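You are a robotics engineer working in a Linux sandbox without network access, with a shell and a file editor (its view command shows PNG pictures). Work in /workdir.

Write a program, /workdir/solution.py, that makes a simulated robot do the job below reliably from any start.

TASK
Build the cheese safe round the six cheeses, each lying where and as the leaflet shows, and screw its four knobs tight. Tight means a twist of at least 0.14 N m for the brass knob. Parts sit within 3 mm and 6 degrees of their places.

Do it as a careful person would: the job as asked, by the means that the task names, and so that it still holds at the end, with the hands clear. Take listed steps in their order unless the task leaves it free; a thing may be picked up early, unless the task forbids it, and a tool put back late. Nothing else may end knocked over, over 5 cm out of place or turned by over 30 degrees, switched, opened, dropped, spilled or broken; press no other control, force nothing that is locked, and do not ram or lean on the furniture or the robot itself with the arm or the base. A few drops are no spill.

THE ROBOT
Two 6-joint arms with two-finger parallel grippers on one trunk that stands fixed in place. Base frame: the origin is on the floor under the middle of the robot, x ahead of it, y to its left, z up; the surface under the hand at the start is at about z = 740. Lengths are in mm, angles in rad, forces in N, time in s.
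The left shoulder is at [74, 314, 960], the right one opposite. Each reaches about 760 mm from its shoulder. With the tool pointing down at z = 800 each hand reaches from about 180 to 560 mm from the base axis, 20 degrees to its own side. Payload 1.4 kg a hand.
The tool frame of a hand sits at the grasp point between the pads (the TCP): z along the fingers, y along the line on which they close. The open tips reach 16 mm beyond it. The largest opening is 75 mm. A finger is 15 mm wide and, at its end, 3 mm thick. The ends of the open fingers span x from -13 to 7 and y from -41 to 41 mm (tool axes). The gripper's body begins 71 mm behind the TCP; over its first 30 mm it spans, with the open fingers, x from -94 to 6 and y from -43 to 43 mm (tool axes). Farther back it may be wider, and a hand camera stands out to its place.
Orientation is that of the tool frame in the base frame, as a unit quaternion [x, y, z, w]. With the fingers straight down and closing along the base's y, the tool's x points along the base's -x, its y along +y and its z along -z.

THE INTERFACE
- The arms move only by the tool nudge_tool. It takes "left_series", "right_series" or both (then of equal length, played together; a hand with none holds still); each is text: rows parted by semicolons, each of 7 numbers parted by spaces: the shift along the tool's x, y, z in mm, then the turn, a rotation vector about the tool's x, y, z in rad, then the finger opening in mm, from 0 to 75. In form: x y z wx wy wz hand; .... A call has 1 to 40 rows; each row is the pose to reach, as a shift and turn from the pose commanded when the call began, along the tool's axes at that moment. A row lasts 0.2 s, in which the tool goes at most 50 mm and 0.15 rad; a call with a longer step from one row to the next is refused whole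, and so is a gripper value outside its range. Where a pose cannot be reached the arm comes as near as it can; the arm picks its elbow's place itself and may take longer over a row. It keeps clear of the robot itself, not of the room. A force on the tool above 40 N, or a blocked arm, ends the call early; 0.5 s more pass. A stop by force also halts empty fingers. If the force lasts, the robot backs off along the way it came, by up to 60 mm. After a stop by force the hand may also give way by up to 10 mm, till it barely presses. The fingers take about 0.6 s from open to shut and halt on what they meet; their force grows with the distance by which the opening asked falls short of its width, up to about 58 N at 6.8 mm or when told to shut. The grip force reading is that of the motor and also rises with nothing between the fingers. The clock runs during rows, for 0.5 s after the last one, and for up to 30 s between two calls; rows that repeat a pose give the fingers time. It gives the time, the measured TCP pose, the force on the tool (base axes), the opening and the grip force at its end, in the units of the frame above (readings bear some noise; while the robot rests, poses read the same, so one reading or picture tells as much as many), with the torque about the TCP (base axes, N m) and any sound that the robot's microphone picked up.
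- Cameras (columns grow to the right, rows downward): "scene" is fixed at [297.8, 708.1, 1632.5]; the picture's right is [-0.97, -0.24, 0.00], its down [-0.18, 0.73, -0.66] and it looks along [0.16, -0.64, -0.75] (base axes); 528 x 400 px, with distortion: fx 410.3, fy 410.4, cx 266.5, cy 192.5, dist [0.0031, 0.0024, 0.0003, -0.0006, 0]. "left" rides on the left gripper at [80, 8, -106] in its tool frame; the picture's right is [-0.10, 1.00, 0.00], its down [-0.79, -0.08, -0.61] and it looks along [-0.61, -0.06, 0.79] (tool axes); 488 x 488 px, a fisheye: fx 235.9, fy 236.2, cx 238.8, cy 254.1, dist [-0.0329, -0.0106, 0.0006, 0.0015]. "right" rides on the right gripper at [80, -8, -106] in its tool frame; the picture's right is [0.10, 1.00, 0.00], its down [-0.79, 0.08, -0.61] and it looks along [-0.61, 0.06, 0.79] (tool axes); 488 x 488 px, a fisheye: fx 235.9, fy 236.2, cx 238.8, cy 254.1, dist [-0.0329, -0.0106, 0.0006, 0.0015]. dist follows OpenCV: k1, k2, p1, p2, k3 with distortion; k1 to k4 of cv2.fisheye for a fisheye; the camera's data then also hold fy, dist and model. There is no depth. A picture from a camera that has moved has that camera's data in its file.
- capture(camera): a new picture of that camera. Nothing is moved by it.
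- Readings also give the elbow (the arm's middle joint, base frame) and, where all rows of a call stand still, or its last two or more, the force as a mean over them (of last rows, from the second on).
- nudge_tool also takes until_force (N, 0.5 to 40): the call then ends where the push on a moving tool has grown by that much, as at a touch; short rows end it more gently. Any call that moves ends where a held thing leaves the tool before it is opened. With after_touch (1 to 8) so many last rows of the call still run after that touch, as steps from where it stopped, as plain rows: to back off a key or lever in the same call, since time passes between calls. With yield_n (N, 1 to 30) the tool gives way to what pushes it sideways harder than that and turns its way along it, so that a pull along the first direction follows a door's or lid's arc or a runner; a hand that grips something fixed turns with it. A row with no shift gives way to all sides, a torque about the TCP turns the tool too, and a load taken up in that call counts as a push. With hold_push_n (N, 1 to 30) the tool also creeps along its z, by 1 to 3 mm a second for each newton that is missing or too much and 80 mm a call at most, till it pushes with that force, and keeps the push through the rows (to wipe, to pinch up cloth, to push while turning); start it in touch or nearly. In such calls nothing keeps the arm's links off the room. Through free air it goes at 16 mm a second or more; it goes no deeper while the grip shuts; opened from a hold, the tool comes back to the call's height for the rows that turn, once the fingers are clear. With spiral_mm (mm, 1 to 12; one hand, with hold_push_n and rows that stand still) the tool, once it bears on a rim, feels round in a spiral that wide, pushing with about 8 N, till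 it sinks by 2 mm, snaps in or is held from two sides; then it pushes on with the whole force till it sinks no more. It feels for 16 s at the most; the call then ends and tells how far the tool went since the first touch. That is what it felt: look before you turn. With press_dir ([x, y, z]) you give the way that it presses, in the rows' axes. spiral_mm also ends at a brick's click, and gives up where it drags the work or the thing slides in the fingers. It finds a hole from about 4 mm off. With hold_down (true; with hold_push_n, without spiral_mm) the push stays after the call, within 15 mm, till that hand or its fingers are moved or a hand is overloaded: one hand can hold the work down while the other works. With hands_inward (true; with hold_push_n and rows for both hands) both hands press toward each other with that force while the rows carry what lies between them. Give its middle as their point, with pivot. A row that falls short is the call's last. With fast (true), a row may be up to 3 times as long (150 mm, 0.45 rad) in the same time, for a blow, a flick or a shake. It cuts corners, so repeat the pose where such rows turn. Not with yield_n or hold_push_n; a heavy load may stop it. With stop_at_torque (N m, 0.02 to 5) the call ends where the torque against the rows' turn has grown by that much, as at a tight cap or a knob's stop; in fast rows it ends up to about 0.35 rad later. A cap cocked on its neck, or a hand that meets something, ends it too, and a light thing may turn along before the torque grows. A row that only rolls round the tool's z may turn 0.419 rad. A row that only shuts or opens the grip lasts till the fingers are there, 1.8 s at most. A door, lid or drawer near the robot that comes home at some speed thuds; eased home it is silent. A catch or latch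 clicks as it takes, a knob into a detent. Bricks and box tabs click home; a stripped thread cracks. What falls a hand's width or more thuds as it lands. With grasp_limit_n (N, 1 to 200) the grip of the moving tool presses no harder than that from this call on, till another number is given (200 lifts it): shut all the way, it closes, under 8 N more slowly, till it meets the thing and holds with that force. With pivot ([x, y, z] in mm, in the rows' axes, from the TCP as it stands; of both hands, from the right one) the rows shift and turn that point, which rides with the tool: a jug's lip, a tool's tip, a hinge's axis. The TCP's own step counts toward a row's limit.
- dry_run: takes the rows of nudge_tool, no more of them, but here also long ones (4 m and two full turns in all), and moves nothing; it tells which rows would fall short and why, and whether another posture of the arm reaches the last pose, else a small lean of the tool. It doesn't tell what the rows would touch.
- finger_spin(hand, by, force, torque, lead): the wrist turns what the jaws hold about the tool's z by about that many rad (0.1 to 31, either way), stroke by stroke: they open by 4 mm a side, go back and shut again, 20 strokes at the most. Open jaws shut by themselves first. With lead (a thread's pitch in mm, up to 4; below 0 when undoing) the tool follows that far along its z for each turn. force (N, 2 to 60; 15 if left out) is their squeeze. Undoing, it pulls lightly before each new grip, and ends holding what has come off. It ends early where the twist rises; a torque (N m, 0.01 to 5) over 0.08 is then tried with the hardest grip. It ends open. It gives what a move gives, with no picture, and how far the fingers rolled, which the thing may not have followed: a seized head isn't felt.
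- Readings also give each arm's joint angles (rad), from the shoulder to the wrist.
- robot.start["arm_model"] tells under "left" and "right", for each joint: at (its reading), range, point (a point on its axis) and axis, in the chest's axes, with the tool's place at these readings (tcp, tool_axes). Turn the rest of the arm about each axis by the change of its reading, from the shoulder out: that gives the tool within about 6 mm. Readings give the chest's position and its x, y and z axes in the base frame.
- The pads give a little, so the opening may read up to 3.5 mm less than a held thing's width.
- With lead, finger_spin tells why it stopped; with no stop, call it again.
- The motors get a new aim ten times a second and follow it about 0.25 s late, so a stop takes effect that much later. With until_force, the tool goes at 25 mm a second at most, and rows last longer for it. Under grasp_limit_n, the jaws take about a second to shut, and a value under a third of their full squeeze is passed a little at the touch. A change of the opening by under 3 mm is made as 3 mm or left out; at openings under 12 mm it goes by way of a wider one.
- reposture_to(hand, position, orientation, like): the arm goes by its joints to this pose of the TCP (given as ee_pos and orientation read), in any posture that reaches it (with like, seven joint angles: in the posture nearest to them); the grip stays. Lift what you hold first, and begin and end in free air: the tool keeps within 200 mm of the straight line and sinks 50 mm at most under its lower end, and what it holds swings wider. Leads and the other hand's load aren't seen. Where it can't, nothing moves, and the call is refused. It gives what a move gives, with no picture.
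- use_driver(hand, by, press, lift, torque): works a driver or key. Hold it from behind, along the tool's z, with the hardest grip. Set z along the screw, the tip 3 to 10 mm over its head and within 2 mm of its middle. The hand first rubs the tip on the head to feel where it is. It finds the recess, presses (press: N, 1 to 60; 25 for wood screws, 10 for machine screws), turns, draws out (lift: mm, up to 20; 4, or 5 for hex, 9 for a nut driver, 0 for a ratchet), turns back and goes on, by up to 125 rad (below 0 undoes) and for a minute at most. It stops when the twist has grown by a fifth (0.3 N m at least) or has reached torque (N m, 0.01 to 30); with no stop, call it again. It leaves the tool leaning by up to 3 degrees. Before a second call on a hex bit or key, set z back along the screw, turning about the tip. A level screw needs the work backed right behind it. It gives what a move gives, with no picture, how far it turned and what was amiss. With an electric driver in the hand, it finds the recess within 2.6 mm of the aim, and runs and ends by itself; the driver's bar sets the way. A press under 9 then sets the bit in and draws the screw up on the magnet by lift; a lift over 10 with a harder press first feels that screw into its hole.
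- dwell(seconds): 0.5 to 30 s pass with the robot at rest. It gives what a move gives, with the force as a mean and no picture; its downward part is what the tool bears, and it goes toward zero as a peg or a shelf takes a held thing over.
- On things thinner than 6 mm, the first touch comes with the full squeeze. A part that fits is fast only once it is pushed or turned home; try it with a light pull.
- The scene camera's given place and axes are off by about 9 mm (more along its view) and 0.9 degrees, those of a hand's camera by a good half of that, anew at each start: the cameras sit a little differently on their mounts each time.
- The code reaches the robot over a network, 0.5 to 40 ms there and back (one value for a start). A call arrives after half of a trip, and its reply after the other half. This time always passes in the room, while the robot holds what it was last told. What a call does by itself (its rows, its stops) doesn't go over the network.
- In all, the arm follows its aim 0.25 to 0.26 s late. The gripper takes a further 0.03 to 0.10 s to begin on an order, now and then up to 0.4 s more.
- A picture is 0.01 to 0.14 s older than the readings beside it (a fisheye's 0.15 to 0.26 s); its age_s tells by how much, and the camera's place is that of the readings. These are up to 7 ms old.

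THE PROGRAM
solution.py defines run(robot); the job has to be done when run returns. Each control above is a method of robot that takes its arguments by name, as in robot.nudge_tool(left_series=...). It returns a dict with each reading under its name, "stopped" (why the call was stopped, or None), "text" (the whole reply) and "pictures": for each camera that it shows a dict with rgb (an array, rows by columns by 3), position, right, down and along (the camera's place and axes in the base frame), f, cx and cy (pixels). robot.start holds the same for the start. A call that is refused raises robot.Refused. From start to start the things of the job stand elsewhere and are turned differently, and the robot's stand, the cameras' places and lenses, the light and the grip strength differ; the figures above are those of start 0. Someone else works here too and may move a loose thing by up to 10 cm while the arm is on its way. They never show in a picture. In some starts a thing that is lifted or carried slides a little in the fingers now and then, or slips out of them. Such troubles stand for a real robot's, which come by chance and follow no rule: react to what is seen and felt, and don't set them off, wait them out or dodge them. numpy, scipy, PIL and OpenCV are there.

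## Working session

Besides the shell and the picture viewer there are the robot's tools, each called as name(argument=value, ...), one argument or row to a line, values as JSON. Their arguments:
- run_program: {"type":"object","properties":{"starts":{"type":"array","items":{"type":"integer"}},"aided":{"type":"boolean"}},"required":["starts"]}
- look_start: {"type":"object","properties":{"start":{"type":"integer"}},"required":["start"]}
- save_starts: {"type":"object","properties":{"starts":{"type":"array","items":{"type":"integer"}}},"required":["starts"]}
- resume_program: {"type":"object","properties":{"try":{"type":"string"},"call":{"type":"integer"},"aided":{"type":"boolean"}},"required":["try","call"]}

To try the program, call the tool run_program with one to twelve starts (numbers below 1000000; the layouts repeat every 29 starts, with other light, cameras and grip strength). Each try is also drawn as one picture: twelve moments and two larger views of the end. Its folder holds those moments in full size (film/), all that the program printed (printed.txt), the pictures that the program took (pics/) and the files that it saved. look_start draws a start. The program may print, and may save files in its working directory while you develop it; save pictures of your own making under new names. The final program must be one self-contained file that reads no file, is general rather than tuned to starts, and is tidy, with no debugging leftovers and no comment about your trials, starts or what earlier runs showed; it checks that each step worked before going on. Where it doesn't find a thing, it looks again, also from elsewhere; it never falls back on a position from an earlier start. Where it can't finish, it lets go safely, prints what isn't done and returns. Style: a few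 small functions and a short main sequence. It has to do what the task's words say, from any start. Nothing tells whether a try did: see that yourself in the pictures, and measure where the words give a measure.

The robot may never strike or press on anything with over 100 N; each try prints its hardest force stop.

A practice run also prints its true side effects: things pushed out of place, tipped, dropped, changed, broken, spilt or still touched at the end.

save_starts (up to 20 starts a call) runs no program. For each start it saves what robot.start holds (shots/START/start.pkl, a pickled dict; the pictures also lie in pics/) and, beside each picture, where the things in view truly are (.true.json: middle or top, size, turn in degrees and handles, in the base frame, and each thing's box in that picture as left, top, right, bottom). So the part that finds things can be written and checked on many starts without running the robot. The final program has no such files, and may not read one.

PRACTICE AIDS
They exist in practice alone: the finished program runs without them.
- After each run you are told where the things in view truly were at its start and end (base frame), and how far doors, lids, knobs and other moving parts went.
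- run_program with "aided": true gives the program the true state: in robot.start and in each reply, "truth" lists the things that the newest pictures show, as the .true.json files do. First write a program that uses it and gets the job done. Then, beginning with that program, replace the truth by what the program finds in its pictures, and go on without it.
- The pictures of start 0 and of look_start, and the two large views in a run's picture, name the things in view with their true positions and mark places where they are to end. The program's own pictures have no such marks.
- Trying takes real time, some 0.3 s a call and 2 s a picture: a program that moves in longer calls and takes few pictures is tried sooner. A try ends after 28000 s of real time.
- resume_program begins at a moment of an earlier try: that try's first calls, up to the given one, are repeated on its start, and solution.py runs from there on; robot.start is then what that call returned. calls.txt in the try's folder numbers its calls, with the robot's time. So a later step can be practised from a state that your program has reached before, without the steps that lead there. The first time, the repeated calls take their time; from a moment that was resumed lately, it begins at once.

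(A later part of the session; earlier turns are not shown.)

```bash
cd /workdir && export OMP_NUM_THREADS=1 && for s in 0 5; do echo "== $s"; awk '/CHECKPOINT post/{p=1} p' runs/033_start$s/notes.txt | sed 's/finger+.*finger- [0-9./]*//; s/\(pyramid\|white\|yellow\|heart\|log\|square\|shelf\) [0-9]\.[0-9]*\/[0-9]* //g; s/  */ /g' | cut -c1-170 | head -$((s==0?27:52)); done
```

```text
== 0
[ 528 845] CHECKPOINT post
[ 528 845] PICK short 5.95 left 64 tilt 50.73 [564.5 242.6] -> [574.5 14.4 763.6 -0.2 0.2 -65.3]
[ 531 856] see left short 0.73/74 panel rack 0.79/127 long 0.82/130 short 0.77/129 long 0.82/85 
[ 531 856] moved [ 2.6 -1.8 0.2 0.4 -0.1 -0.3]
[ 534 861] at grasp [-0.3 -0.3 0. -0.1 -0.2 -0. ] lag [-0.4 -0.07 0.09]
[ 535 862] grip 9.4 3.1
[ 538 866] see left short 0.78/112 WIDE 0.63
[ 538 866] in hand [ 3.84 -0.03 3.73 -0.68 0.71 0.44] lag [-0.41 -0.77 1.17] 7.4 33.5
[ 540 871] see left short 0.79/100 base 0.46/27 post 0.39/45 post 0.61/105 post 0.80/43 WIDE 0.47
[ 540 871] over [ -7.1 0.8 128.9 -0.8 3.6 2.9]
[ 542 873] see left short 0.76/93 base 0.51/22 post 0.73/28 post 0.65/103 post 0.62/60 WIDE 0.54
[ 545 878] try 0 0 [ 0.2 -0.4 112.5 0.3 0.1 -0.4]
[ 547 880] see left short 0.41/90 base 0.63/16 post 0.25/37 post 0.63/93 post 0.71/62 
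[ 547 880] -> [ 3.2 -1.4 108.7 0.4 -0.7 -1.2] [ -3.7 3.32 -11.18]
[ 551 885] try 0 0 [ 0.7 -0.1 112.5 0.1 -0.1 0.1]
[ 553 887] see left short 0.57/87 base 0.23/18 post 0.23/49 post 0.66/94 post 0.77/42 WIDE 0.45
[ 553 887] -> [ 7.7 1.4 115.4 0.8 -12.2 -0.2] [ 0.95 -0.96 -0.27]
[ 557 893] try 1.3 0.0 [ 1.2 0.3 111.9 -0.1 -0.2 0. ]
[ 559 895] see left short 0.51/85 base 0.54/32 post 0.25/53 post 0.63/96 post 0.74/45 
[ 559 895] -> [ -1.9 0.5 103.1 -0.4 0.3 0.1] [ 0.03 -0.9 0.01]
[ 561 898] see left short 0.52/72 base 0.60/10 post 0.18/56 post 0.64/88 post 0.69/41 
[ 561 898] home [11.2 6.4 81. 2. -2.5 -1.1] [ -6.21 4.47 -10.98]
[ 561 898] trouble the short sticks on its way down
[ 565 905] see left short 0.45/93 base 0.56/23 post 0.21/30 post 0.66/101 post 0.80/44 
[ 565 905] over [ -1. 0.4 126.3 0.2 0.3 0.5]
[ 567 907] see left short 0.48/90 base 0.51/24 post 0.20/48 post 0.64/97 post 0.78/48 
[ 570 911] try 0 0 [ 1.2 0.7 114.3 0.3 -0.1 -0.1]
== 5
[ 450 765] CHECKPOINT post
[ 450 765] PICK short 2.96 left 118 tilt 31.47 [546.3 315.6] -> [430.6 6.3 764.7 -0.1 0.1 82.2]
[ 452 774] see left short 0.72/92 panel rack 0.73/180 long 0.84/99 short 0.82/131 long 0.84/96 
[ 452 774] moved [-1.6 0.3 -0.3 0.4 -0.1 -0.2]
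[ 453 776] at grasp [-0.4 -0.3 -0. 0.1 -0.2 0.1] lag [-0.09 -0.32 -0.15]
[ 454 778] grip 7.4 48.8
[ 457 781] see left short 0.66/106 
[ 457 781] in hand [-1.49 -0.08 -1.67 -0.34 -0.16 -0.37] lag [ 8.94 -0.05 5.67] 7.2 47.5
[ 459 790] see left short 0.44/95 base 0.32/117 post 0.56/129 post 0.03/41 post 0.44/45 post 0.21/106 WIDE 0.33
[ 459 790] over [ 0.7 -6.3 127.3 -1.8 1.2 -2.3]
[ 461 793] see left short 0.38/95 base 0.30/103 post 0.22/130 post 0.03/40 post 0.35/42 post 0.25/105 
[ 464 798] try 0 0 [ 0.8 -3. 112.8 -0.6 -0.1 0. ]
[ 466 800] see left short 0.43/92 base 0.29/98 post 0.33/130 post 0.06/42 post 0.38/34 post 0.23/105 
[ 466 800] -> [ -0.9 -3.3 108.6 -0.5 0.1 -0. ] [-7.87 -1.05 -5.67]
[ 470 806] try 0 0 [ 0.6 -0.4 111.9 -0. 0. -0. ]
[ 472 808] see left short 0.41/93 base 0.30/97 post 0.29/133 post 0.07/44 post 0.40/35 post 0.24/105 
[ 472 808] -> [ -1.2 -0. 108.7 -0.1 0.2 0. ] [-7.57 -2.18 -5.71]
[ 476 813] try 1.3 0.0 [ -1.5 0.5 111.8 0.5 0.1 0.1]
[ 478 815] see left short 0.44/94 base 0.33/96 post 0.23/131 post 0.12/57 post 0.28/33 post 0.26/105 
[ 478 815] -> [ -1.5 1.5 108.1 0.3 0. 0.2] [-4.12 0.48 -6.6 ]
[ 482 821] try 0.65 1.13 [ 1.4 0.8 113.1 0.4 -0.1 0.1]
[ 484 823] see left short 0.47/90 base 0.33/113 post 0.20/130 post 0.12/59 post 0.32/37 post 0.24/105 
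[ 484 823] -> [ 1.3 2.5 108.7 0.3 -0.2 0.3] [-2.24 0.49 -3.58]
[ 488 829] try -0.65 1.13 [ 1.2 1.1 111.8 0. 0. -0.1]
[ 490 831] see left short 0.44/93 base 0.31/99 post 0.26/131 post 0.10/59 post 0.32/37 post 0.27/105 
[ 490 831] -> [ -1.2 1.7 108.5 -0.1 0.7 -0.2] [-1.51 -0.25 -4.52]
[ 494 837] try -1.3 0.0 [ 0.1 1.8 111.4 -0.2 -0.1 -0.2]
[ 496 838] see left short 0.47/92 base 0.32/103 post 0.22/130 post 0.09/56 post 0.25/41 post 0.24/105 
[ 496 838] -> [ 0.9 2.3 106.8 -0.4 -0.4 -0.1] [-1. -0.56 -4.54]
[ 500 844] try -0.65 -1.13 [ -2.4 1.2 111.3 0.2 0.3 -0.1]
[ 502 846] see left short 0.46/92 base 0.35/100 post 0.21/132 post 0.11/60 post 0.23/35 post 0.28/104 
[ 502 846] -> [ -4.3 2.1 107.4 0.2 0.8 0.1] [-0.93 -0.47 -5. ]
[ 506 852] try 0.65 -1.13 [ -1.1 1.1 114.4 0.3 -0. -0.2]
[ 508 854] see left short 0.48/93 base 0.36/105 post 0.25/132 post 0.09/59 post 0.23/42 post 0.28/105 
[ 508 854] -> [ -2.2 1.7 106.9 0.5 0.3 -0.2] [ 1.18 -0.79 -1.85]
[ 512 860] try 2.6 0.0 [ -0.4 -0.5 112.2 0.5 0.1 0.1]
[ 514 862] see left short 0.42/92 base 0.37/105 post 0.23/132 post 0.05/48 post 0.20/42 post 0.27/105 
[ 514 862] -> [ -0.8 0.2 105.4 0.8 -0.3 -0.1] [ 3.93 -0.94 -2.56]
[ 516 865] see left short 0.49/102 base 0.32/95 post 0.23/131 post 0.08/46 post 0.52/12 post 0.21/104 WIDE 0.35
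[ 516 865] home [-29.4 -0.9 93.1 0. 11.5 -0. ] [ 0.1 4.75 -15.9 ]
[ 516 865] trouble the short sticks on its way down
[ 519 872] !! None ['left hand out of reach, approached as far as the arm can: row 6 (row 6: joint 4 at its end (1 is at the shoulder); short by 10.0 mm and 0.052 rad)']
[ 519 872] trouble a pose was out of reach
[ 520 873] TROUBLE a pose was out of reach
[ 523 882] see left short 0.60/78 WIDE 0.39
[ 528 888] !! None ['left hand out of reach, approached as far as the arm can: row 2 (row 2: joint 4 at its end (1 is at the shoulder); short by 3.0 mm and 0.0 rad)']
[ 528 888] TROUBLE a pose was out of reach
[ 531 896] see left short 0.68/91 
[ 535 902] over [ 0.1 0.1 2.3 -0. 0.1 0. ]
[ 536 903] down [ 0.1 0.3 -0.9 -0.1 0.1 0.1] lag [ 0.67 0.19 -1.48]
[ 539 906] see left short 0.73/99 
[ 539 906] left at [-0.1 -0.1 -0.1 -0. -0. -0.1]
```

```bash
cd /workdir && wc -l src/*.py && cat src/a_math.py src/e_motion.py
```

```text
   137 src/a_math.py
   199 src/b_shapes.py
   313 src/c_belief.py
    26 src/cam0.py
   157 src/d_find.py
    16 src/e1.py
   117 src/e_motion.py
   162 src/f_plan.py
   356 src/g_job.py
   388 src/h_main.py
    75 src/k.py
    35 src/x0.py
    22 src/x1.py
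    17 src/x2.py
    57 src/x2_panels.py
    77 src/x3.py
    16 src/x4.py
    61 src/x_log.py
  2231 total
"""Builds the cheese safe with two arms, guided by the hand cameras.

Every part has a model. Its edges are fitted to each picture in one filter, which also learns the errors of the
arms and the camera mounts. Grasps and paths are planned on these models. Lengths are in mm, angles in rad.
"""
import itertools
from collections import namedtuple

import cv2
import numpy as np
from scipy.spatial import ConvexHull
from scipy.spatial.transform import Rotation

EX, EY, EZ = np.eye(3)
DEG = np.pi / 180
TABLE = 740.0


# ---------------------------------------------------------------- poses

def unit(v):
    return v / (np.linalg.norm(v, axis=-1, keepdims=True) + 1e-12)


def rot(v):
    return cv2.Rodrigues(np.asarray(v, float))[0]


def rotvec(R):
    return Rotation.from_matrix(R).as_rotvec()


def pose(p=(0, 0, 0), R=None):
    T = np.eye(4)
    T[:3, 3] = p
    if R is not None:
        T[:3, :3] = R
    return T


def flat(x, y, z, yaw=0.0):
    return pose((x, y, z), rot(yaw * EZ))


def twist(x):
    return pose(x[:3], rot(x[3:]))


def inv(T):
    return pose(-T[:3, :3].T @ T[:3, 3], T[:3, :3].T)


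def apply(T, P):
    return np.asarray(P, float) @ T[:3, :3].T + T[:3, 3]


def shifted(T, by):
    T = T.copy()
    T[..., :3, 3] += by
    return T


def yaw_of(T):
    return np.arctan2(T[1, 0], T[0, 0])


def gap(A, B):
    """The distance and the angle between two poses."""
    return np.linalg.norm(A[:3, 3] - B[:3, 3]), np.arccos(np.clip((np.sum(A[:3, :3] * B[:3, :3]) - 1) / 2, -1, 1))


def between(A, B, part):
    return pose(A[:3, 3] + (B[:3, 3] - A[:3, 3]) * part, rot(rotvec(B[:3, :3] @ A[:3, :3].T) * part) @ A[:3, :3])


# ---------------------------------------------------------------- arm kinematics

SIDE = {"left": 1.0, "right": -1.0}
Q_LOW = np.array([-2.583, -1.536, 0.035, -1.536, 0.035, -2.059])
Q_HIGH = np.array([3.019, 2.059, 3.054, 1.536, 3.107, 2.059])
UPPER, FORE, FORE_BEND = 264.0, np.hypot(245.0, 60.0), np.arctan2(60.0, 245.0)
DOWN = np.diag([-1.0, 1.0, -1.0])
FADE = 58.0  # this near to full stretch, a shift of the arm's foot along the arm begins to lose its effect


def chain(side, q):
    """Joint points, joint axes and tool pose for six joint angles."""
    links = (((60, 300 * side, 960), -side * EZ, q[0]), ((20, 0, 0), EY, q[1]), ((0, 0, 264), EY, q[2] - np.pi / 2),
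             ((245, 0, 60), EY, q[3] - np.pi / 2), ((0, 0, -74), side * EX, q[4] - np.pi / 2),
             ((0, 0, 0), side * EZ, q[5]))
    p, R, points, axes = np.zeros(3), np.eye(3), [], []
    for step, axis, angle in links:
        p = p + R @ step
        points.append(p)
        axes.append(R @ axis)
        R = R @ rot(axis * angle)
    return np.array(points), np.array(axes), pose(p + R @ (-44.0, 0, -166.3), R @ DOWN)


def fk(side, q):
    return chain(side, q)[2]


def ik(side, T, error=0.0, foot=np.zeros(3)):
    """Joint angles (elbow up) for one or many tool poses, and how far inside the arm's limits they lie."""
    x, y, z = (T[..., :3, i] for i in range(3))
    wrist = T[..., :3, 3] - 44.0 * x - 166.3 * z - (60, 300 * side, 960)
    turn = np.arctan2(wrist[..., 1], wrist[..., 0])
    ahead, across = (np.stack([np.cos(a), np.sin(a), 0 * a], -1) for a in (turn, turn + np.pi / 2))
    swing = np.arcsin(np.clip(np.sum(across * z, -1), -1, 1))
    pitch = np.arctan2(-np.sum(ahead * z, -1), -z[..., 2])
    roll = np.arctan2(-np.sum(across * x, -1), np.sum(across * y, -1))
    out, up = np.sum(ahead * wrist, -1) - 20 + 74 * np.sin(pitch), wrist[..., 2] + 74 * np.cos(pitch)
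    spare, outward = UPPER + FORE - np.hypot(out, up), (out * (ahead @ foot) + up * foot[2]) / np.hypot(out, up)
    spare = np.where(spare < FADE, (spare - outward) / np.maximum(1 - outward / FADE, 0.2), spare)
    bend = np.arccos(np.clip(((UPPER + FORE - spare) ** 2 - UPPER ** 2 - FORE ** 2) / (2 * UPPER * FORE), -1, 1))
    shoulder = np.arctan2(out, up) - np.arctan2(FORE * np.sin(bend), UPPER + FORE * np.cos(bend))
    elbow = bend + FORE_BEND
    q = np.stack([-side * turn, shoulder, elbow, pitch - shoulder - elbow + np.pi, side * swing + np.pi / 2,
                  side * roll], -1) - error
    return q, np.minimum(np.minimum(q - Q_LOW, Q_HIGH - q).min(-1), spare / 100)


def gravity(points, axes, T):
    """The torque of the arm's own weight at each joint (N m)."""
    centres = np.array([(points[1] + points[2]) / 2, (points[2] + points[3]) / 2, (points[3] + points[4]) / 2,
                        *apply(T, [(-44, 0, -150), (-40, 0, -90)])])
    lever = (centres[None] - points[:, None]) * np.triu(np.ones((6, 6)))[:, 1:, None]
    moment = np.array([1.24, 0.85, 0.46, 0.35, 0.6]) @ lever * 9.81e-3
    return moment[:, 0] * axes[:, 1] - moment[:, 1] * axes[:, 0]


def tool_frame(yaw, tilt=0.0, lean=0.0):
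    """Fingers down with the camera behind them as seen along `yaw`, the tips swung ahead and to the left."""
    return rot(yaw * EZ) @ rot(-tilt * EY) @ rot(lean * EX) @ DOWN




# ---------------------------------------------------------------- moving the arms

class Trouble(Exception):
    """A step did not go as planned."""


def eased(n):
    t = np.arange(1, n + 1) / n
    return t - np.sin(2 * np.pi * t) / (4 * np.pi)


def play(moves, rest=1, **options):
    """Sends a row for each commanded pose of one or both arms; tells whether the torque asked for ended them."""
    moves = {arm: np.array([*aims] + [aims[-1]] * rest) for arm, aims in moves.items()}
    first = next(iter(moves))
    for k in range(0, len(moves[first]), 40):
        for arm, aims in moves.items():
            rows = np.round([(*D[:3, 3], *rotvec(D[:3, :3]), arm.opening) for D in inv(arm.aim) @ aims[k:k + 40]], 5)
            options[arm.hand + "_series"] = "; ".join(" ".join("%.5f" % v for v in row) for row in rows)
        reply = first.robot.nudge_tool(**options)
        for arm in first.belief.arms:
            arm.read(reply)
        stopped = reply["stopped"] or ("out of reach" in reply["text"] and "a pose was out of reach")
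        for arm, aims in moves.items():
            arm.aim = fk(arm.side, arm.q) if stopped else aims[k:k + 40][-1]
        if stopped and "torque" in stopped:
            return True
        if stopped:
            first.blocked += [] if "left the tool" in stopped else [moves[first][-1]]
            raise Trouble(stopped)
    return False


class Arm(Linkage):
    """One arm. Poses given to it are true poses in the room; `aim` is the command, in the terms of its readings."""

    def __init__(self, robot, belief, hand):
        self.robot, self.hand, self.side, self.opening, self.held = robot, hand, SIDE[hand], 75.0, None
        self.aim, self.reply, self.blocked = self.as_read(robot.start), robot.start, []
        mount = inv(self.aim) @ self.camera_of(robot.start["pictures"][hand])
        super().__init__(belief, self.side, ik(self.side, self.aim)[0], mount)

    @staticmethod
    def camera_of(data):
        return pose(data["position"], np.column_stack([data["right"], data["down"], data["along"]]))

    def as_read(self, reply):
        return pose(reply[self.hand + "_ee_pos"], fk(self.side, np.delete(reply[self.hand + "_joint angles"], 2))[:3, :3])

    def read(self, reply):
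        self.reply = reply
        self.set_reading(ik(self.side, self.as_read(reply))[0], reply[self.hand + "_width"])

    def reach(self, T):
        """How far one or many poses lie inside the arm's limits and clear of the robot's chest."""
        q, margin = ik(self.side, inv(self.foot.pose()) @ T, self.belief.mean[self.offset], self.foot.shift())
        wrist = np.maximum(T[..., :3, :] @ (-44, 0, -166.3, 1) - (130, np.inf, 900), 0)
        return np.min([margin, 2 * (1.2 - q[..., 0]), np.linalg.norm(wrist, axis=-1) / 100 - 1.05], 0)

    def joints_for(self, T):
        q = ik(self.side, inv(self.foot.pose()) @ T, 0, self.foot.shift())[0]
        return q - self.error(gravity(*chain(self.side, q)))

    def aim_for(self, T):
        return fk(self.side, self.joints_for(T))

    def lag(self):
        """How far the tool trails its command."""
        return self.aim[:3, 3] - fk(self.side, self.q)[:3, 3]

    def follow(self, path, speed=1.0, **options):
        """Goes smoothly along a path of closely spaced joint angles."""
        poses = [fk(self.side, q) for q in path]
        steps = np.column_stack([[*map(gap, poses, poses[1:])], np.abs(np.diff(path, axis=0))]) / ((45,) + (0.14,) * 7)
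        rows = np.cumsum([0, *steps.max(1)])
        times = eased(int(1.5 * rows[-1] / speed) + 2) * rows[-1]
        path = np.transpose([np.interp(times, rows, v) for v in path.T])
        return play({self: [fk(self.side, q) for q in path]}, fast=speed > 1, **options)

    def glide(self, aim, step=12.0, **options):
        """Changes the command along a straight line, by about `step` mm a row."""
        d, a = gap(self.aim, aim)
        return play({self: [between(self.aim, aim, t) for t in eased(int(max(d / step, a / 0.08)) + 2)]}, **options)

    def line(self, T, step=12.0, **options):
        return self.glide(self.aim_for(T), step, **options)

    def nudge(self, shift, turn=(0, 0, 0), step=12.0, **options):
        """Changes the command by a shift and a turn in the room's axes."""
        return self.glide(pose(self.aim[:3, 3] + shift, rot(turn) @ self.aim[:3, :3]), step, **options)

    def miss(self, T):
        """The shift and the turn that would bring the tool to a pose."""
        here = self.pose()
        return T[:3, 3] - here[:3, 3], rotvec(T[:3, :3] @ here[:3, :3].T)

    def settle(self, T, tolerance=0.8, tries=3):
        for _ in range(tries):
            shift, turn = self.miss(T)
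            if np.hypot(np.linalg.norm(shift), 70 * np.linalg.norm(turn)) < tolerance:
                break
            self.nudge(0.7 * shift, 0.7 * turn)

    def open(self, width):
        self.opening = float(np.clip(width, 0, 75))
        play({self: [self.aim]}, rest=0)

    def grip(self, force):
        self.opening = 0.0
        play({self: [self.aim]}, rest=1, grasp_limit_n=force)

    def look(self):
        data = self.robot.capture(camera=self.hand)["pictures"][self.hand]
        self.set_reading(ik(self.side, self.camera_of(data) @ inv(self.mount))[0], self.width)
        return Picture(data, self)
```

```bash
cd /workdir && cat src/b_shapes.py
```

```text
# ---------------------------------------------------------------- shapes

# The tone of a top face (log brightness, log red over blue, greenness), then how much each of these varies.
PAINTS = {
    "table": (4.75, -0.25, 0.02, 0.45, 0.12, 0.04), "marble": (5.33, 0.1, 0.02, 0.3, 0.11, 0.04),
    "mat": (5.15, 0.68, 0.21, 0.3, 0.2, 0.07), "hole": (3.9, 0.35, 0.05, 0.6, 0.4, 0.1),
    "pine": (4.85, 0.8, 0.11, 0.42, 0.25, 0.06), "teak": (4.3, 1.2, 0.03, 0.42, 0.33, 0.12),
    "brass": (4.4, 1.2, 0.33, 0.7, 0.4, 0.15), "white": (5.45, 0.13, 0.03, 0.3, 0.13, 0.04),
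    "yellow": (5.0, 1.2, 0.39, 0.35, 0.28, 0.08), "orange": (5.05, 1.05, 0.2, 0.35, 0.28, 0.07),
    "grey": (5.15, 0.09, 0.01, 0.3, 0.11, 0.04), "black": (3.6, 0.2, 0.02, 0.55, 0.25, 0.07),
    "vague": (4.7, 0.2, 0.04, 0.6, 0.5, 0.1)}
PAINT = {name: i for i, name in enumerate(PAINTS)}
TONES = np.array(list(PAINTS.values()))


def rect(a, b, x=0.0, y=0.0):
    return np.array([(-a, -b), (a, -b), (a, b), (-a, b)]) + (x, y)


def disc(r, x=0.0, y=0.0, n=20):
    a = np.arange(n) * 2 * np.pi / n
    return np.column_stack([np.cos(a), np.sin(a)]) * r * (1 + 3.3 / n ** 2) + (x, y)


def rounded(a, r):
    arcs = [k * np.pi / 2 + np.linspace(np.pi, 1.5 * np.pi, 4) for k in range(4)]
    return np.vstack([c + r * np.column_stack([np.cos(t), np.sin(t)]) for c, t in zip(rect(a - r, a - r), arcs)])


class Solid:
    """A body lofted through counter-clockwise outlines at rising heights; one outline alone makes a marking."""

    def __init__(self, paint, *levels, at=np.eye(4)):
        self.paint = PAINT[paint]
        self.rings = apply(at, [np.column_stack([outline, np.full(len(outline), z)]) for z, outline in levels])
        self.up = at[:3, 2]
        corners = self.rings.reshape(-1, 3)
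        hull = ConvexHull(corners if len(levels) > 1 else np.vstack([corners, corners - 0.1 * self.up]))
        self.planes = hull.equations[np.unique(hull.equations.round(3) + 0.0, axis=0, return_index=True)[1]]
        self.centre = (corners.min(0) + corners.max(0)) / 2
        self.radius = np.linalg.norm(corners - self.centre, axis=1).max()

    def edges(self):
        """Start, end, and the normals of the faces on the left and on the right of each edge."""
        ring, after = self.rings, np.roll(self.rings, -1, 1)
        walls = unit(np.cross(after[1:] - ring[:-1], ring[1:] - after[:-1]))
        cap = np.broadcast_to(self.up, ring[:1].shape)
        faces = np.concatenate([-cap, walls, cap])
        around = np.stack([ring, after, faces[1:], faces[:-1]], 2).reshape(-1, 4, 3)
        upward = np.stack([ring[:-1], ring[1:], np.roll(walls, 1, 1), walls], 2).reshape(-1, 4, 3)
        edges = np.concatenate([around, upward])
        return edges[np.sum(np.cross(edges[:, 2], edges[:, 3]) * (edges[:, 1] - edges[:, 0]), 1) > -1e-6]

    def distance(self, P):
        return (P @ self.planes[:, :3].T + self.planes[:, 3]).max(-1)

    def hit(self, origin, rays):
        """How far each ray goes till it meets the body's hull, and the normal there."""
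        along = rays @ self.planes[:, :3].T + 1e-12
        t = -(self.planes[:, :3] @ origin + self.planes[:, 3]) / along
        entry = np.where(along < 0, t, -np.inf)
        near = entry.max(1)
        met = (near > 0) & (near < np.where(along > 0, t, np.inf).min(1))
        return np.where(met, near, np.inf), self.planes[entry.argmax(1), :3]


def prism(paint, outline, low, high):
    return Solid(paint, (low, outline), (high, outline))


class Shape:
    """Solids with points spread along their edges."""

    def __init__(self, solids, step=4.0):
        self.solids, rows = solids, []
        for k, solid in enumerate(solids):
            for a, b, left, right in solid.edges():
                length = np.linalg.norm(b - a)
                n = max(int(length / step), int(length > 1.4))
                rows += [(*(a + (b - a) * (i + 0.5) / n), *unit(b - a), *left, *right, k) for i in range(n)]
        rows = np.array(rows)
        for k, solid in enumerate(solids):
            aside = 0.4 * (rows[:, 6:9] - rows[:, 9:12])
            seam = np.minimum(solid.distance(rows[:, :3] + aside), solid.distance(rows[:, :3] - aside)) < 0
            same = [j != k and solids[j].paint == solid.paint for j in rows[:, 12].astype(int)]
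            rows = rows[~(seam & same)]
        self.points, self.along, self.left, self.right = (rows[:, i:i + 3] for i in (0, 3, 6, 9))
        self.solid = rows[:, 12].astype(int)
        self.paint = np.array([s.paint for s in solids])[self.solid]
        self.low, self.high = self.points.min(0), self.points.max(0)
        cloud = np.vstack([s.rings.reshape(-1, 3) for s in solids] + [self.points])
        self.cloud = cloud[np.unique(cloud // 5, axis=0, return_index=True)[1]]

    def distance(self, P):
        return np.min([s.distance(P) for s in self.solids if len(s.rings) > 1], 0)


CORNERS = rect(100.0, 75.0)
BASE_TOP, POST_HEIGHT, TENON, STUD, ROOF_THICK, PANEL_HEIGHT, SHELF_TOP, KNOB_HEIGHT = 24, 110, 15, 22, 10, 108, 56, 22
RACK_TOP, POST_RACK_TOP = 20, 22


def base_shape(half=120, half_y=95, socket=8.8, mat=24.9, pitch=52.3, cx=100, cy=75, top=BASE_TOP):
    return Shape([prism("marble", rect(half, half_y), 0, top)]
                 + [Solid("hole", (top + 0.1, rect(socket, socket, *c))) for c in rect(cx, cy)]
                 + [Solid("mat", (top + 0.2, disc(mat, x, n=28))) for x in (-pitch, 0, pitch)], 5)


def post_shape(half=13, groove=4.9, floor=6.8, height=POST_HEIGHT, stud=2.9, tip=STUD, tenon=7.5, depth=TENON):
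    a, g, f = half, groove, floor
    blocks = ((-a, -a, f, f), (f, -a, a, -g), (-a, f, -g, a), (g, g, a, a))
    return Shape([prism("teak", [(x, y), (X, y), (X, Y), (x, Y)], 0, height) for x, y, X, Y in blocks]
                 + [prism("teak", rect(tenon, tenon), -depth, 0), prism("brass", disc(stud, n=10), height, height + tip)], 3.5)


def panel_shape(half, bar=13, thick=4, height=PANEL_HEIGHT, stile=14):
    inner = half - stile
    return Shape([prism("pine", rect(stile / 2, thick, s * (half - stile / 2)), 0, height) for s in (-1, 1)]
                 + [prism("pine", rect(inner, thick), z, z + bar) for z in (0, height - bar)]
                 + [prism("vague", rect(inner, 0.3), bar, height - bar)], 5)


def shelf_shape(half=85, half_y=60, slat=6.75, thick=11.6, rail=9.5, drop=11.6, leg=10, top=SHELF_TOP):
    ys = np.linspace(slat - half_y, half_y - slat, 4)
    return Shape([prism("pine", rect(half, slat, 0, y), top - thick, top) for y in ys]
                 + [prism("pine", rect(rail / 2, half_y, s * (half - rail / 2)), top - drop, top) for s in (-1, 1)]
                 + [prism("pine", rect(leg / 2, leg / 2, *c), 0, top - drop)
                    for c in rect(half - leg / 2, half_y - leg / 2)], 5)


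def roof_shape(half=116, half_y=91, thick=ROOF_THICK, hole=4.5, handle=11.8, top=37, bevel=2.6, cx=100, cy=75):
    return Shape([prism("teak", rect(half, half_y), 0, thick),
                  Solid("pine", (thick, disc(handle)), (top - bevel, disc(handle)), (top, disc(handle - bevel)))]
                 + [Solid("hole", (thick + 0.1, disc(hole, *c, n=12))) for c in rect(cx, cy)], 5)


def round_shape(paint, r, height, bevel, drop, foot=3.0):
    return Shape([Solid(paint, (0, disc(r - foot)), (foot, disc(r)), (height - drop, disc(r)),
                        (height, disc(r - bevel)))], 3)


def square_shape(half=23, r=6.5, height=24.3, bevel=3):
    return Shape([Solid("orange", (0, rounded(half - bevel, r - bevel)), (bevel, rounded(half, r)),
                        (height - bevel, rounded(half, r)), (height, rounded(half - bevel, r - bevel)))], 3)


def pyramid_shape(half=22.8, r=4.7, top=12, height=38, skirt=13):
    return Shape([Solid("grey", (0, rounded(half, r)), (skirt, rounded(half, r)), (height, rounded(top, r)))], 3)


def heart_shape(half=24.8, long=45, height=24):
    t = -np.arange(32) * np.pi / 16
    y = 13 * np.cos(t) - 5 * np.cos(2 * t) - 2 * np.cos(3 * t) - np.cos(4 * t)
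    outline = np.column_stack([half * np.sin(t) ** 3, (y + 2.54) * long / 28.92])
    return Shape([prism("white", outline, 0, height)], 3)


def log_shape(r=16, half=36, height=29, bevel=2, mid=13.2):
    def section(radius):
        return np.clip(disc(radius, 0, mid, 14), (-99, r - radius), (99, height - r + radius))
    return Shape([Solid("grey", (-half, section(r - bevel)), (bevel - half, section(r)), (half - bevel, section(r)),
                        (half, section(r - bevel)), at=pose(R=rot(np.pi / 2 * EX)))], 3)


def post_rack_shape(half=100, half_y=28, top=POST_RACK_TOP, socket=8.8):
    return Shape([prism("pine", rect(half, half_y), 0, top)]
                 + [Solid("hole", (top + 0.1, rect(socket, socket, x))) for x in (-75, -25, 25, 75)], 5)


def panel_rack_shape(half=102.5, half_y=76, top=RACK_TOP, slot=94.6, wide=5):
    return Shape([prism("pine", rect(half, half_y), 0, top)]
                 + [Solid("hole", (top + 0.1, rect(slot, wide, 0, y))) for y in (-57, -19, 19, 57)], 6)


def finger_shape(side, n0=6.0, f0=-6.9, t0=2.8, n1=6.25, t1=7.55, z1=-11.4, n2=6.45, t2=19.2, z2=-40, slope=0.84, back=0.03, p0=0.15):
    def level(z, near, thick):
        far, pad = f0 - slope * (16 - z), p0 + back * (16 - z)
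        outline = np.array([(far, pad), (near, pad), (near, thick), (far, thick)]) * (1, side)
        return z, outline[::side]
    return Shape([Solid("black", level(z1, n1, t1), level(16, n0, t0)), Solid("black", level(z2, n2, t2), level(z1, n1, t1)),
                  Solid("vague", level(-69, 7, 25), level(-52, 7, 25), level(z2 + 1, n2, t2 - 0.5))], 2.0)


def palm_shape():
    return Shape([prism("vague", rect(51, 45, -44), -90, -63), prism("vague", disc(32, -44, n=10), -200, -90),
                  prism("vague", rect(15, 15, 89), -140, -122), prism("vague", rect(8, 15, 80), -122, -104),
                  prism("vague", rect(47, 5, 35), -140, -120)]
                 + [Solid("vague", (-62.5, rect(51, y, -44))) for y in (10, 28)], 6)


SHAPES = {
    "base": base_shape(), "post": post_shape(), "short": panel_shape(67), "long": panel_shape(92),
    "shelf": shelf_shape(), "roof": roof_shape(), "knob": round_shape("brass", 11, KNOB_HEIGHT, 4, 4, 0.5),
    "white": round_shape("white", 23, 34, 4, 4), "yellow": round_shape("yellow", 23, 26, 4, 4),
    "square": square_shape(), "pyramid": pyramid_shape(), "heart": heart_shape(), "log": log_shape(),
    "post rack": post_rack_shape(), "panel rack": panel_rack_shape(),
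    "finger+": finger_shape(1), "finger-": finger_shape(-1), "palm": palm_shape()}
```

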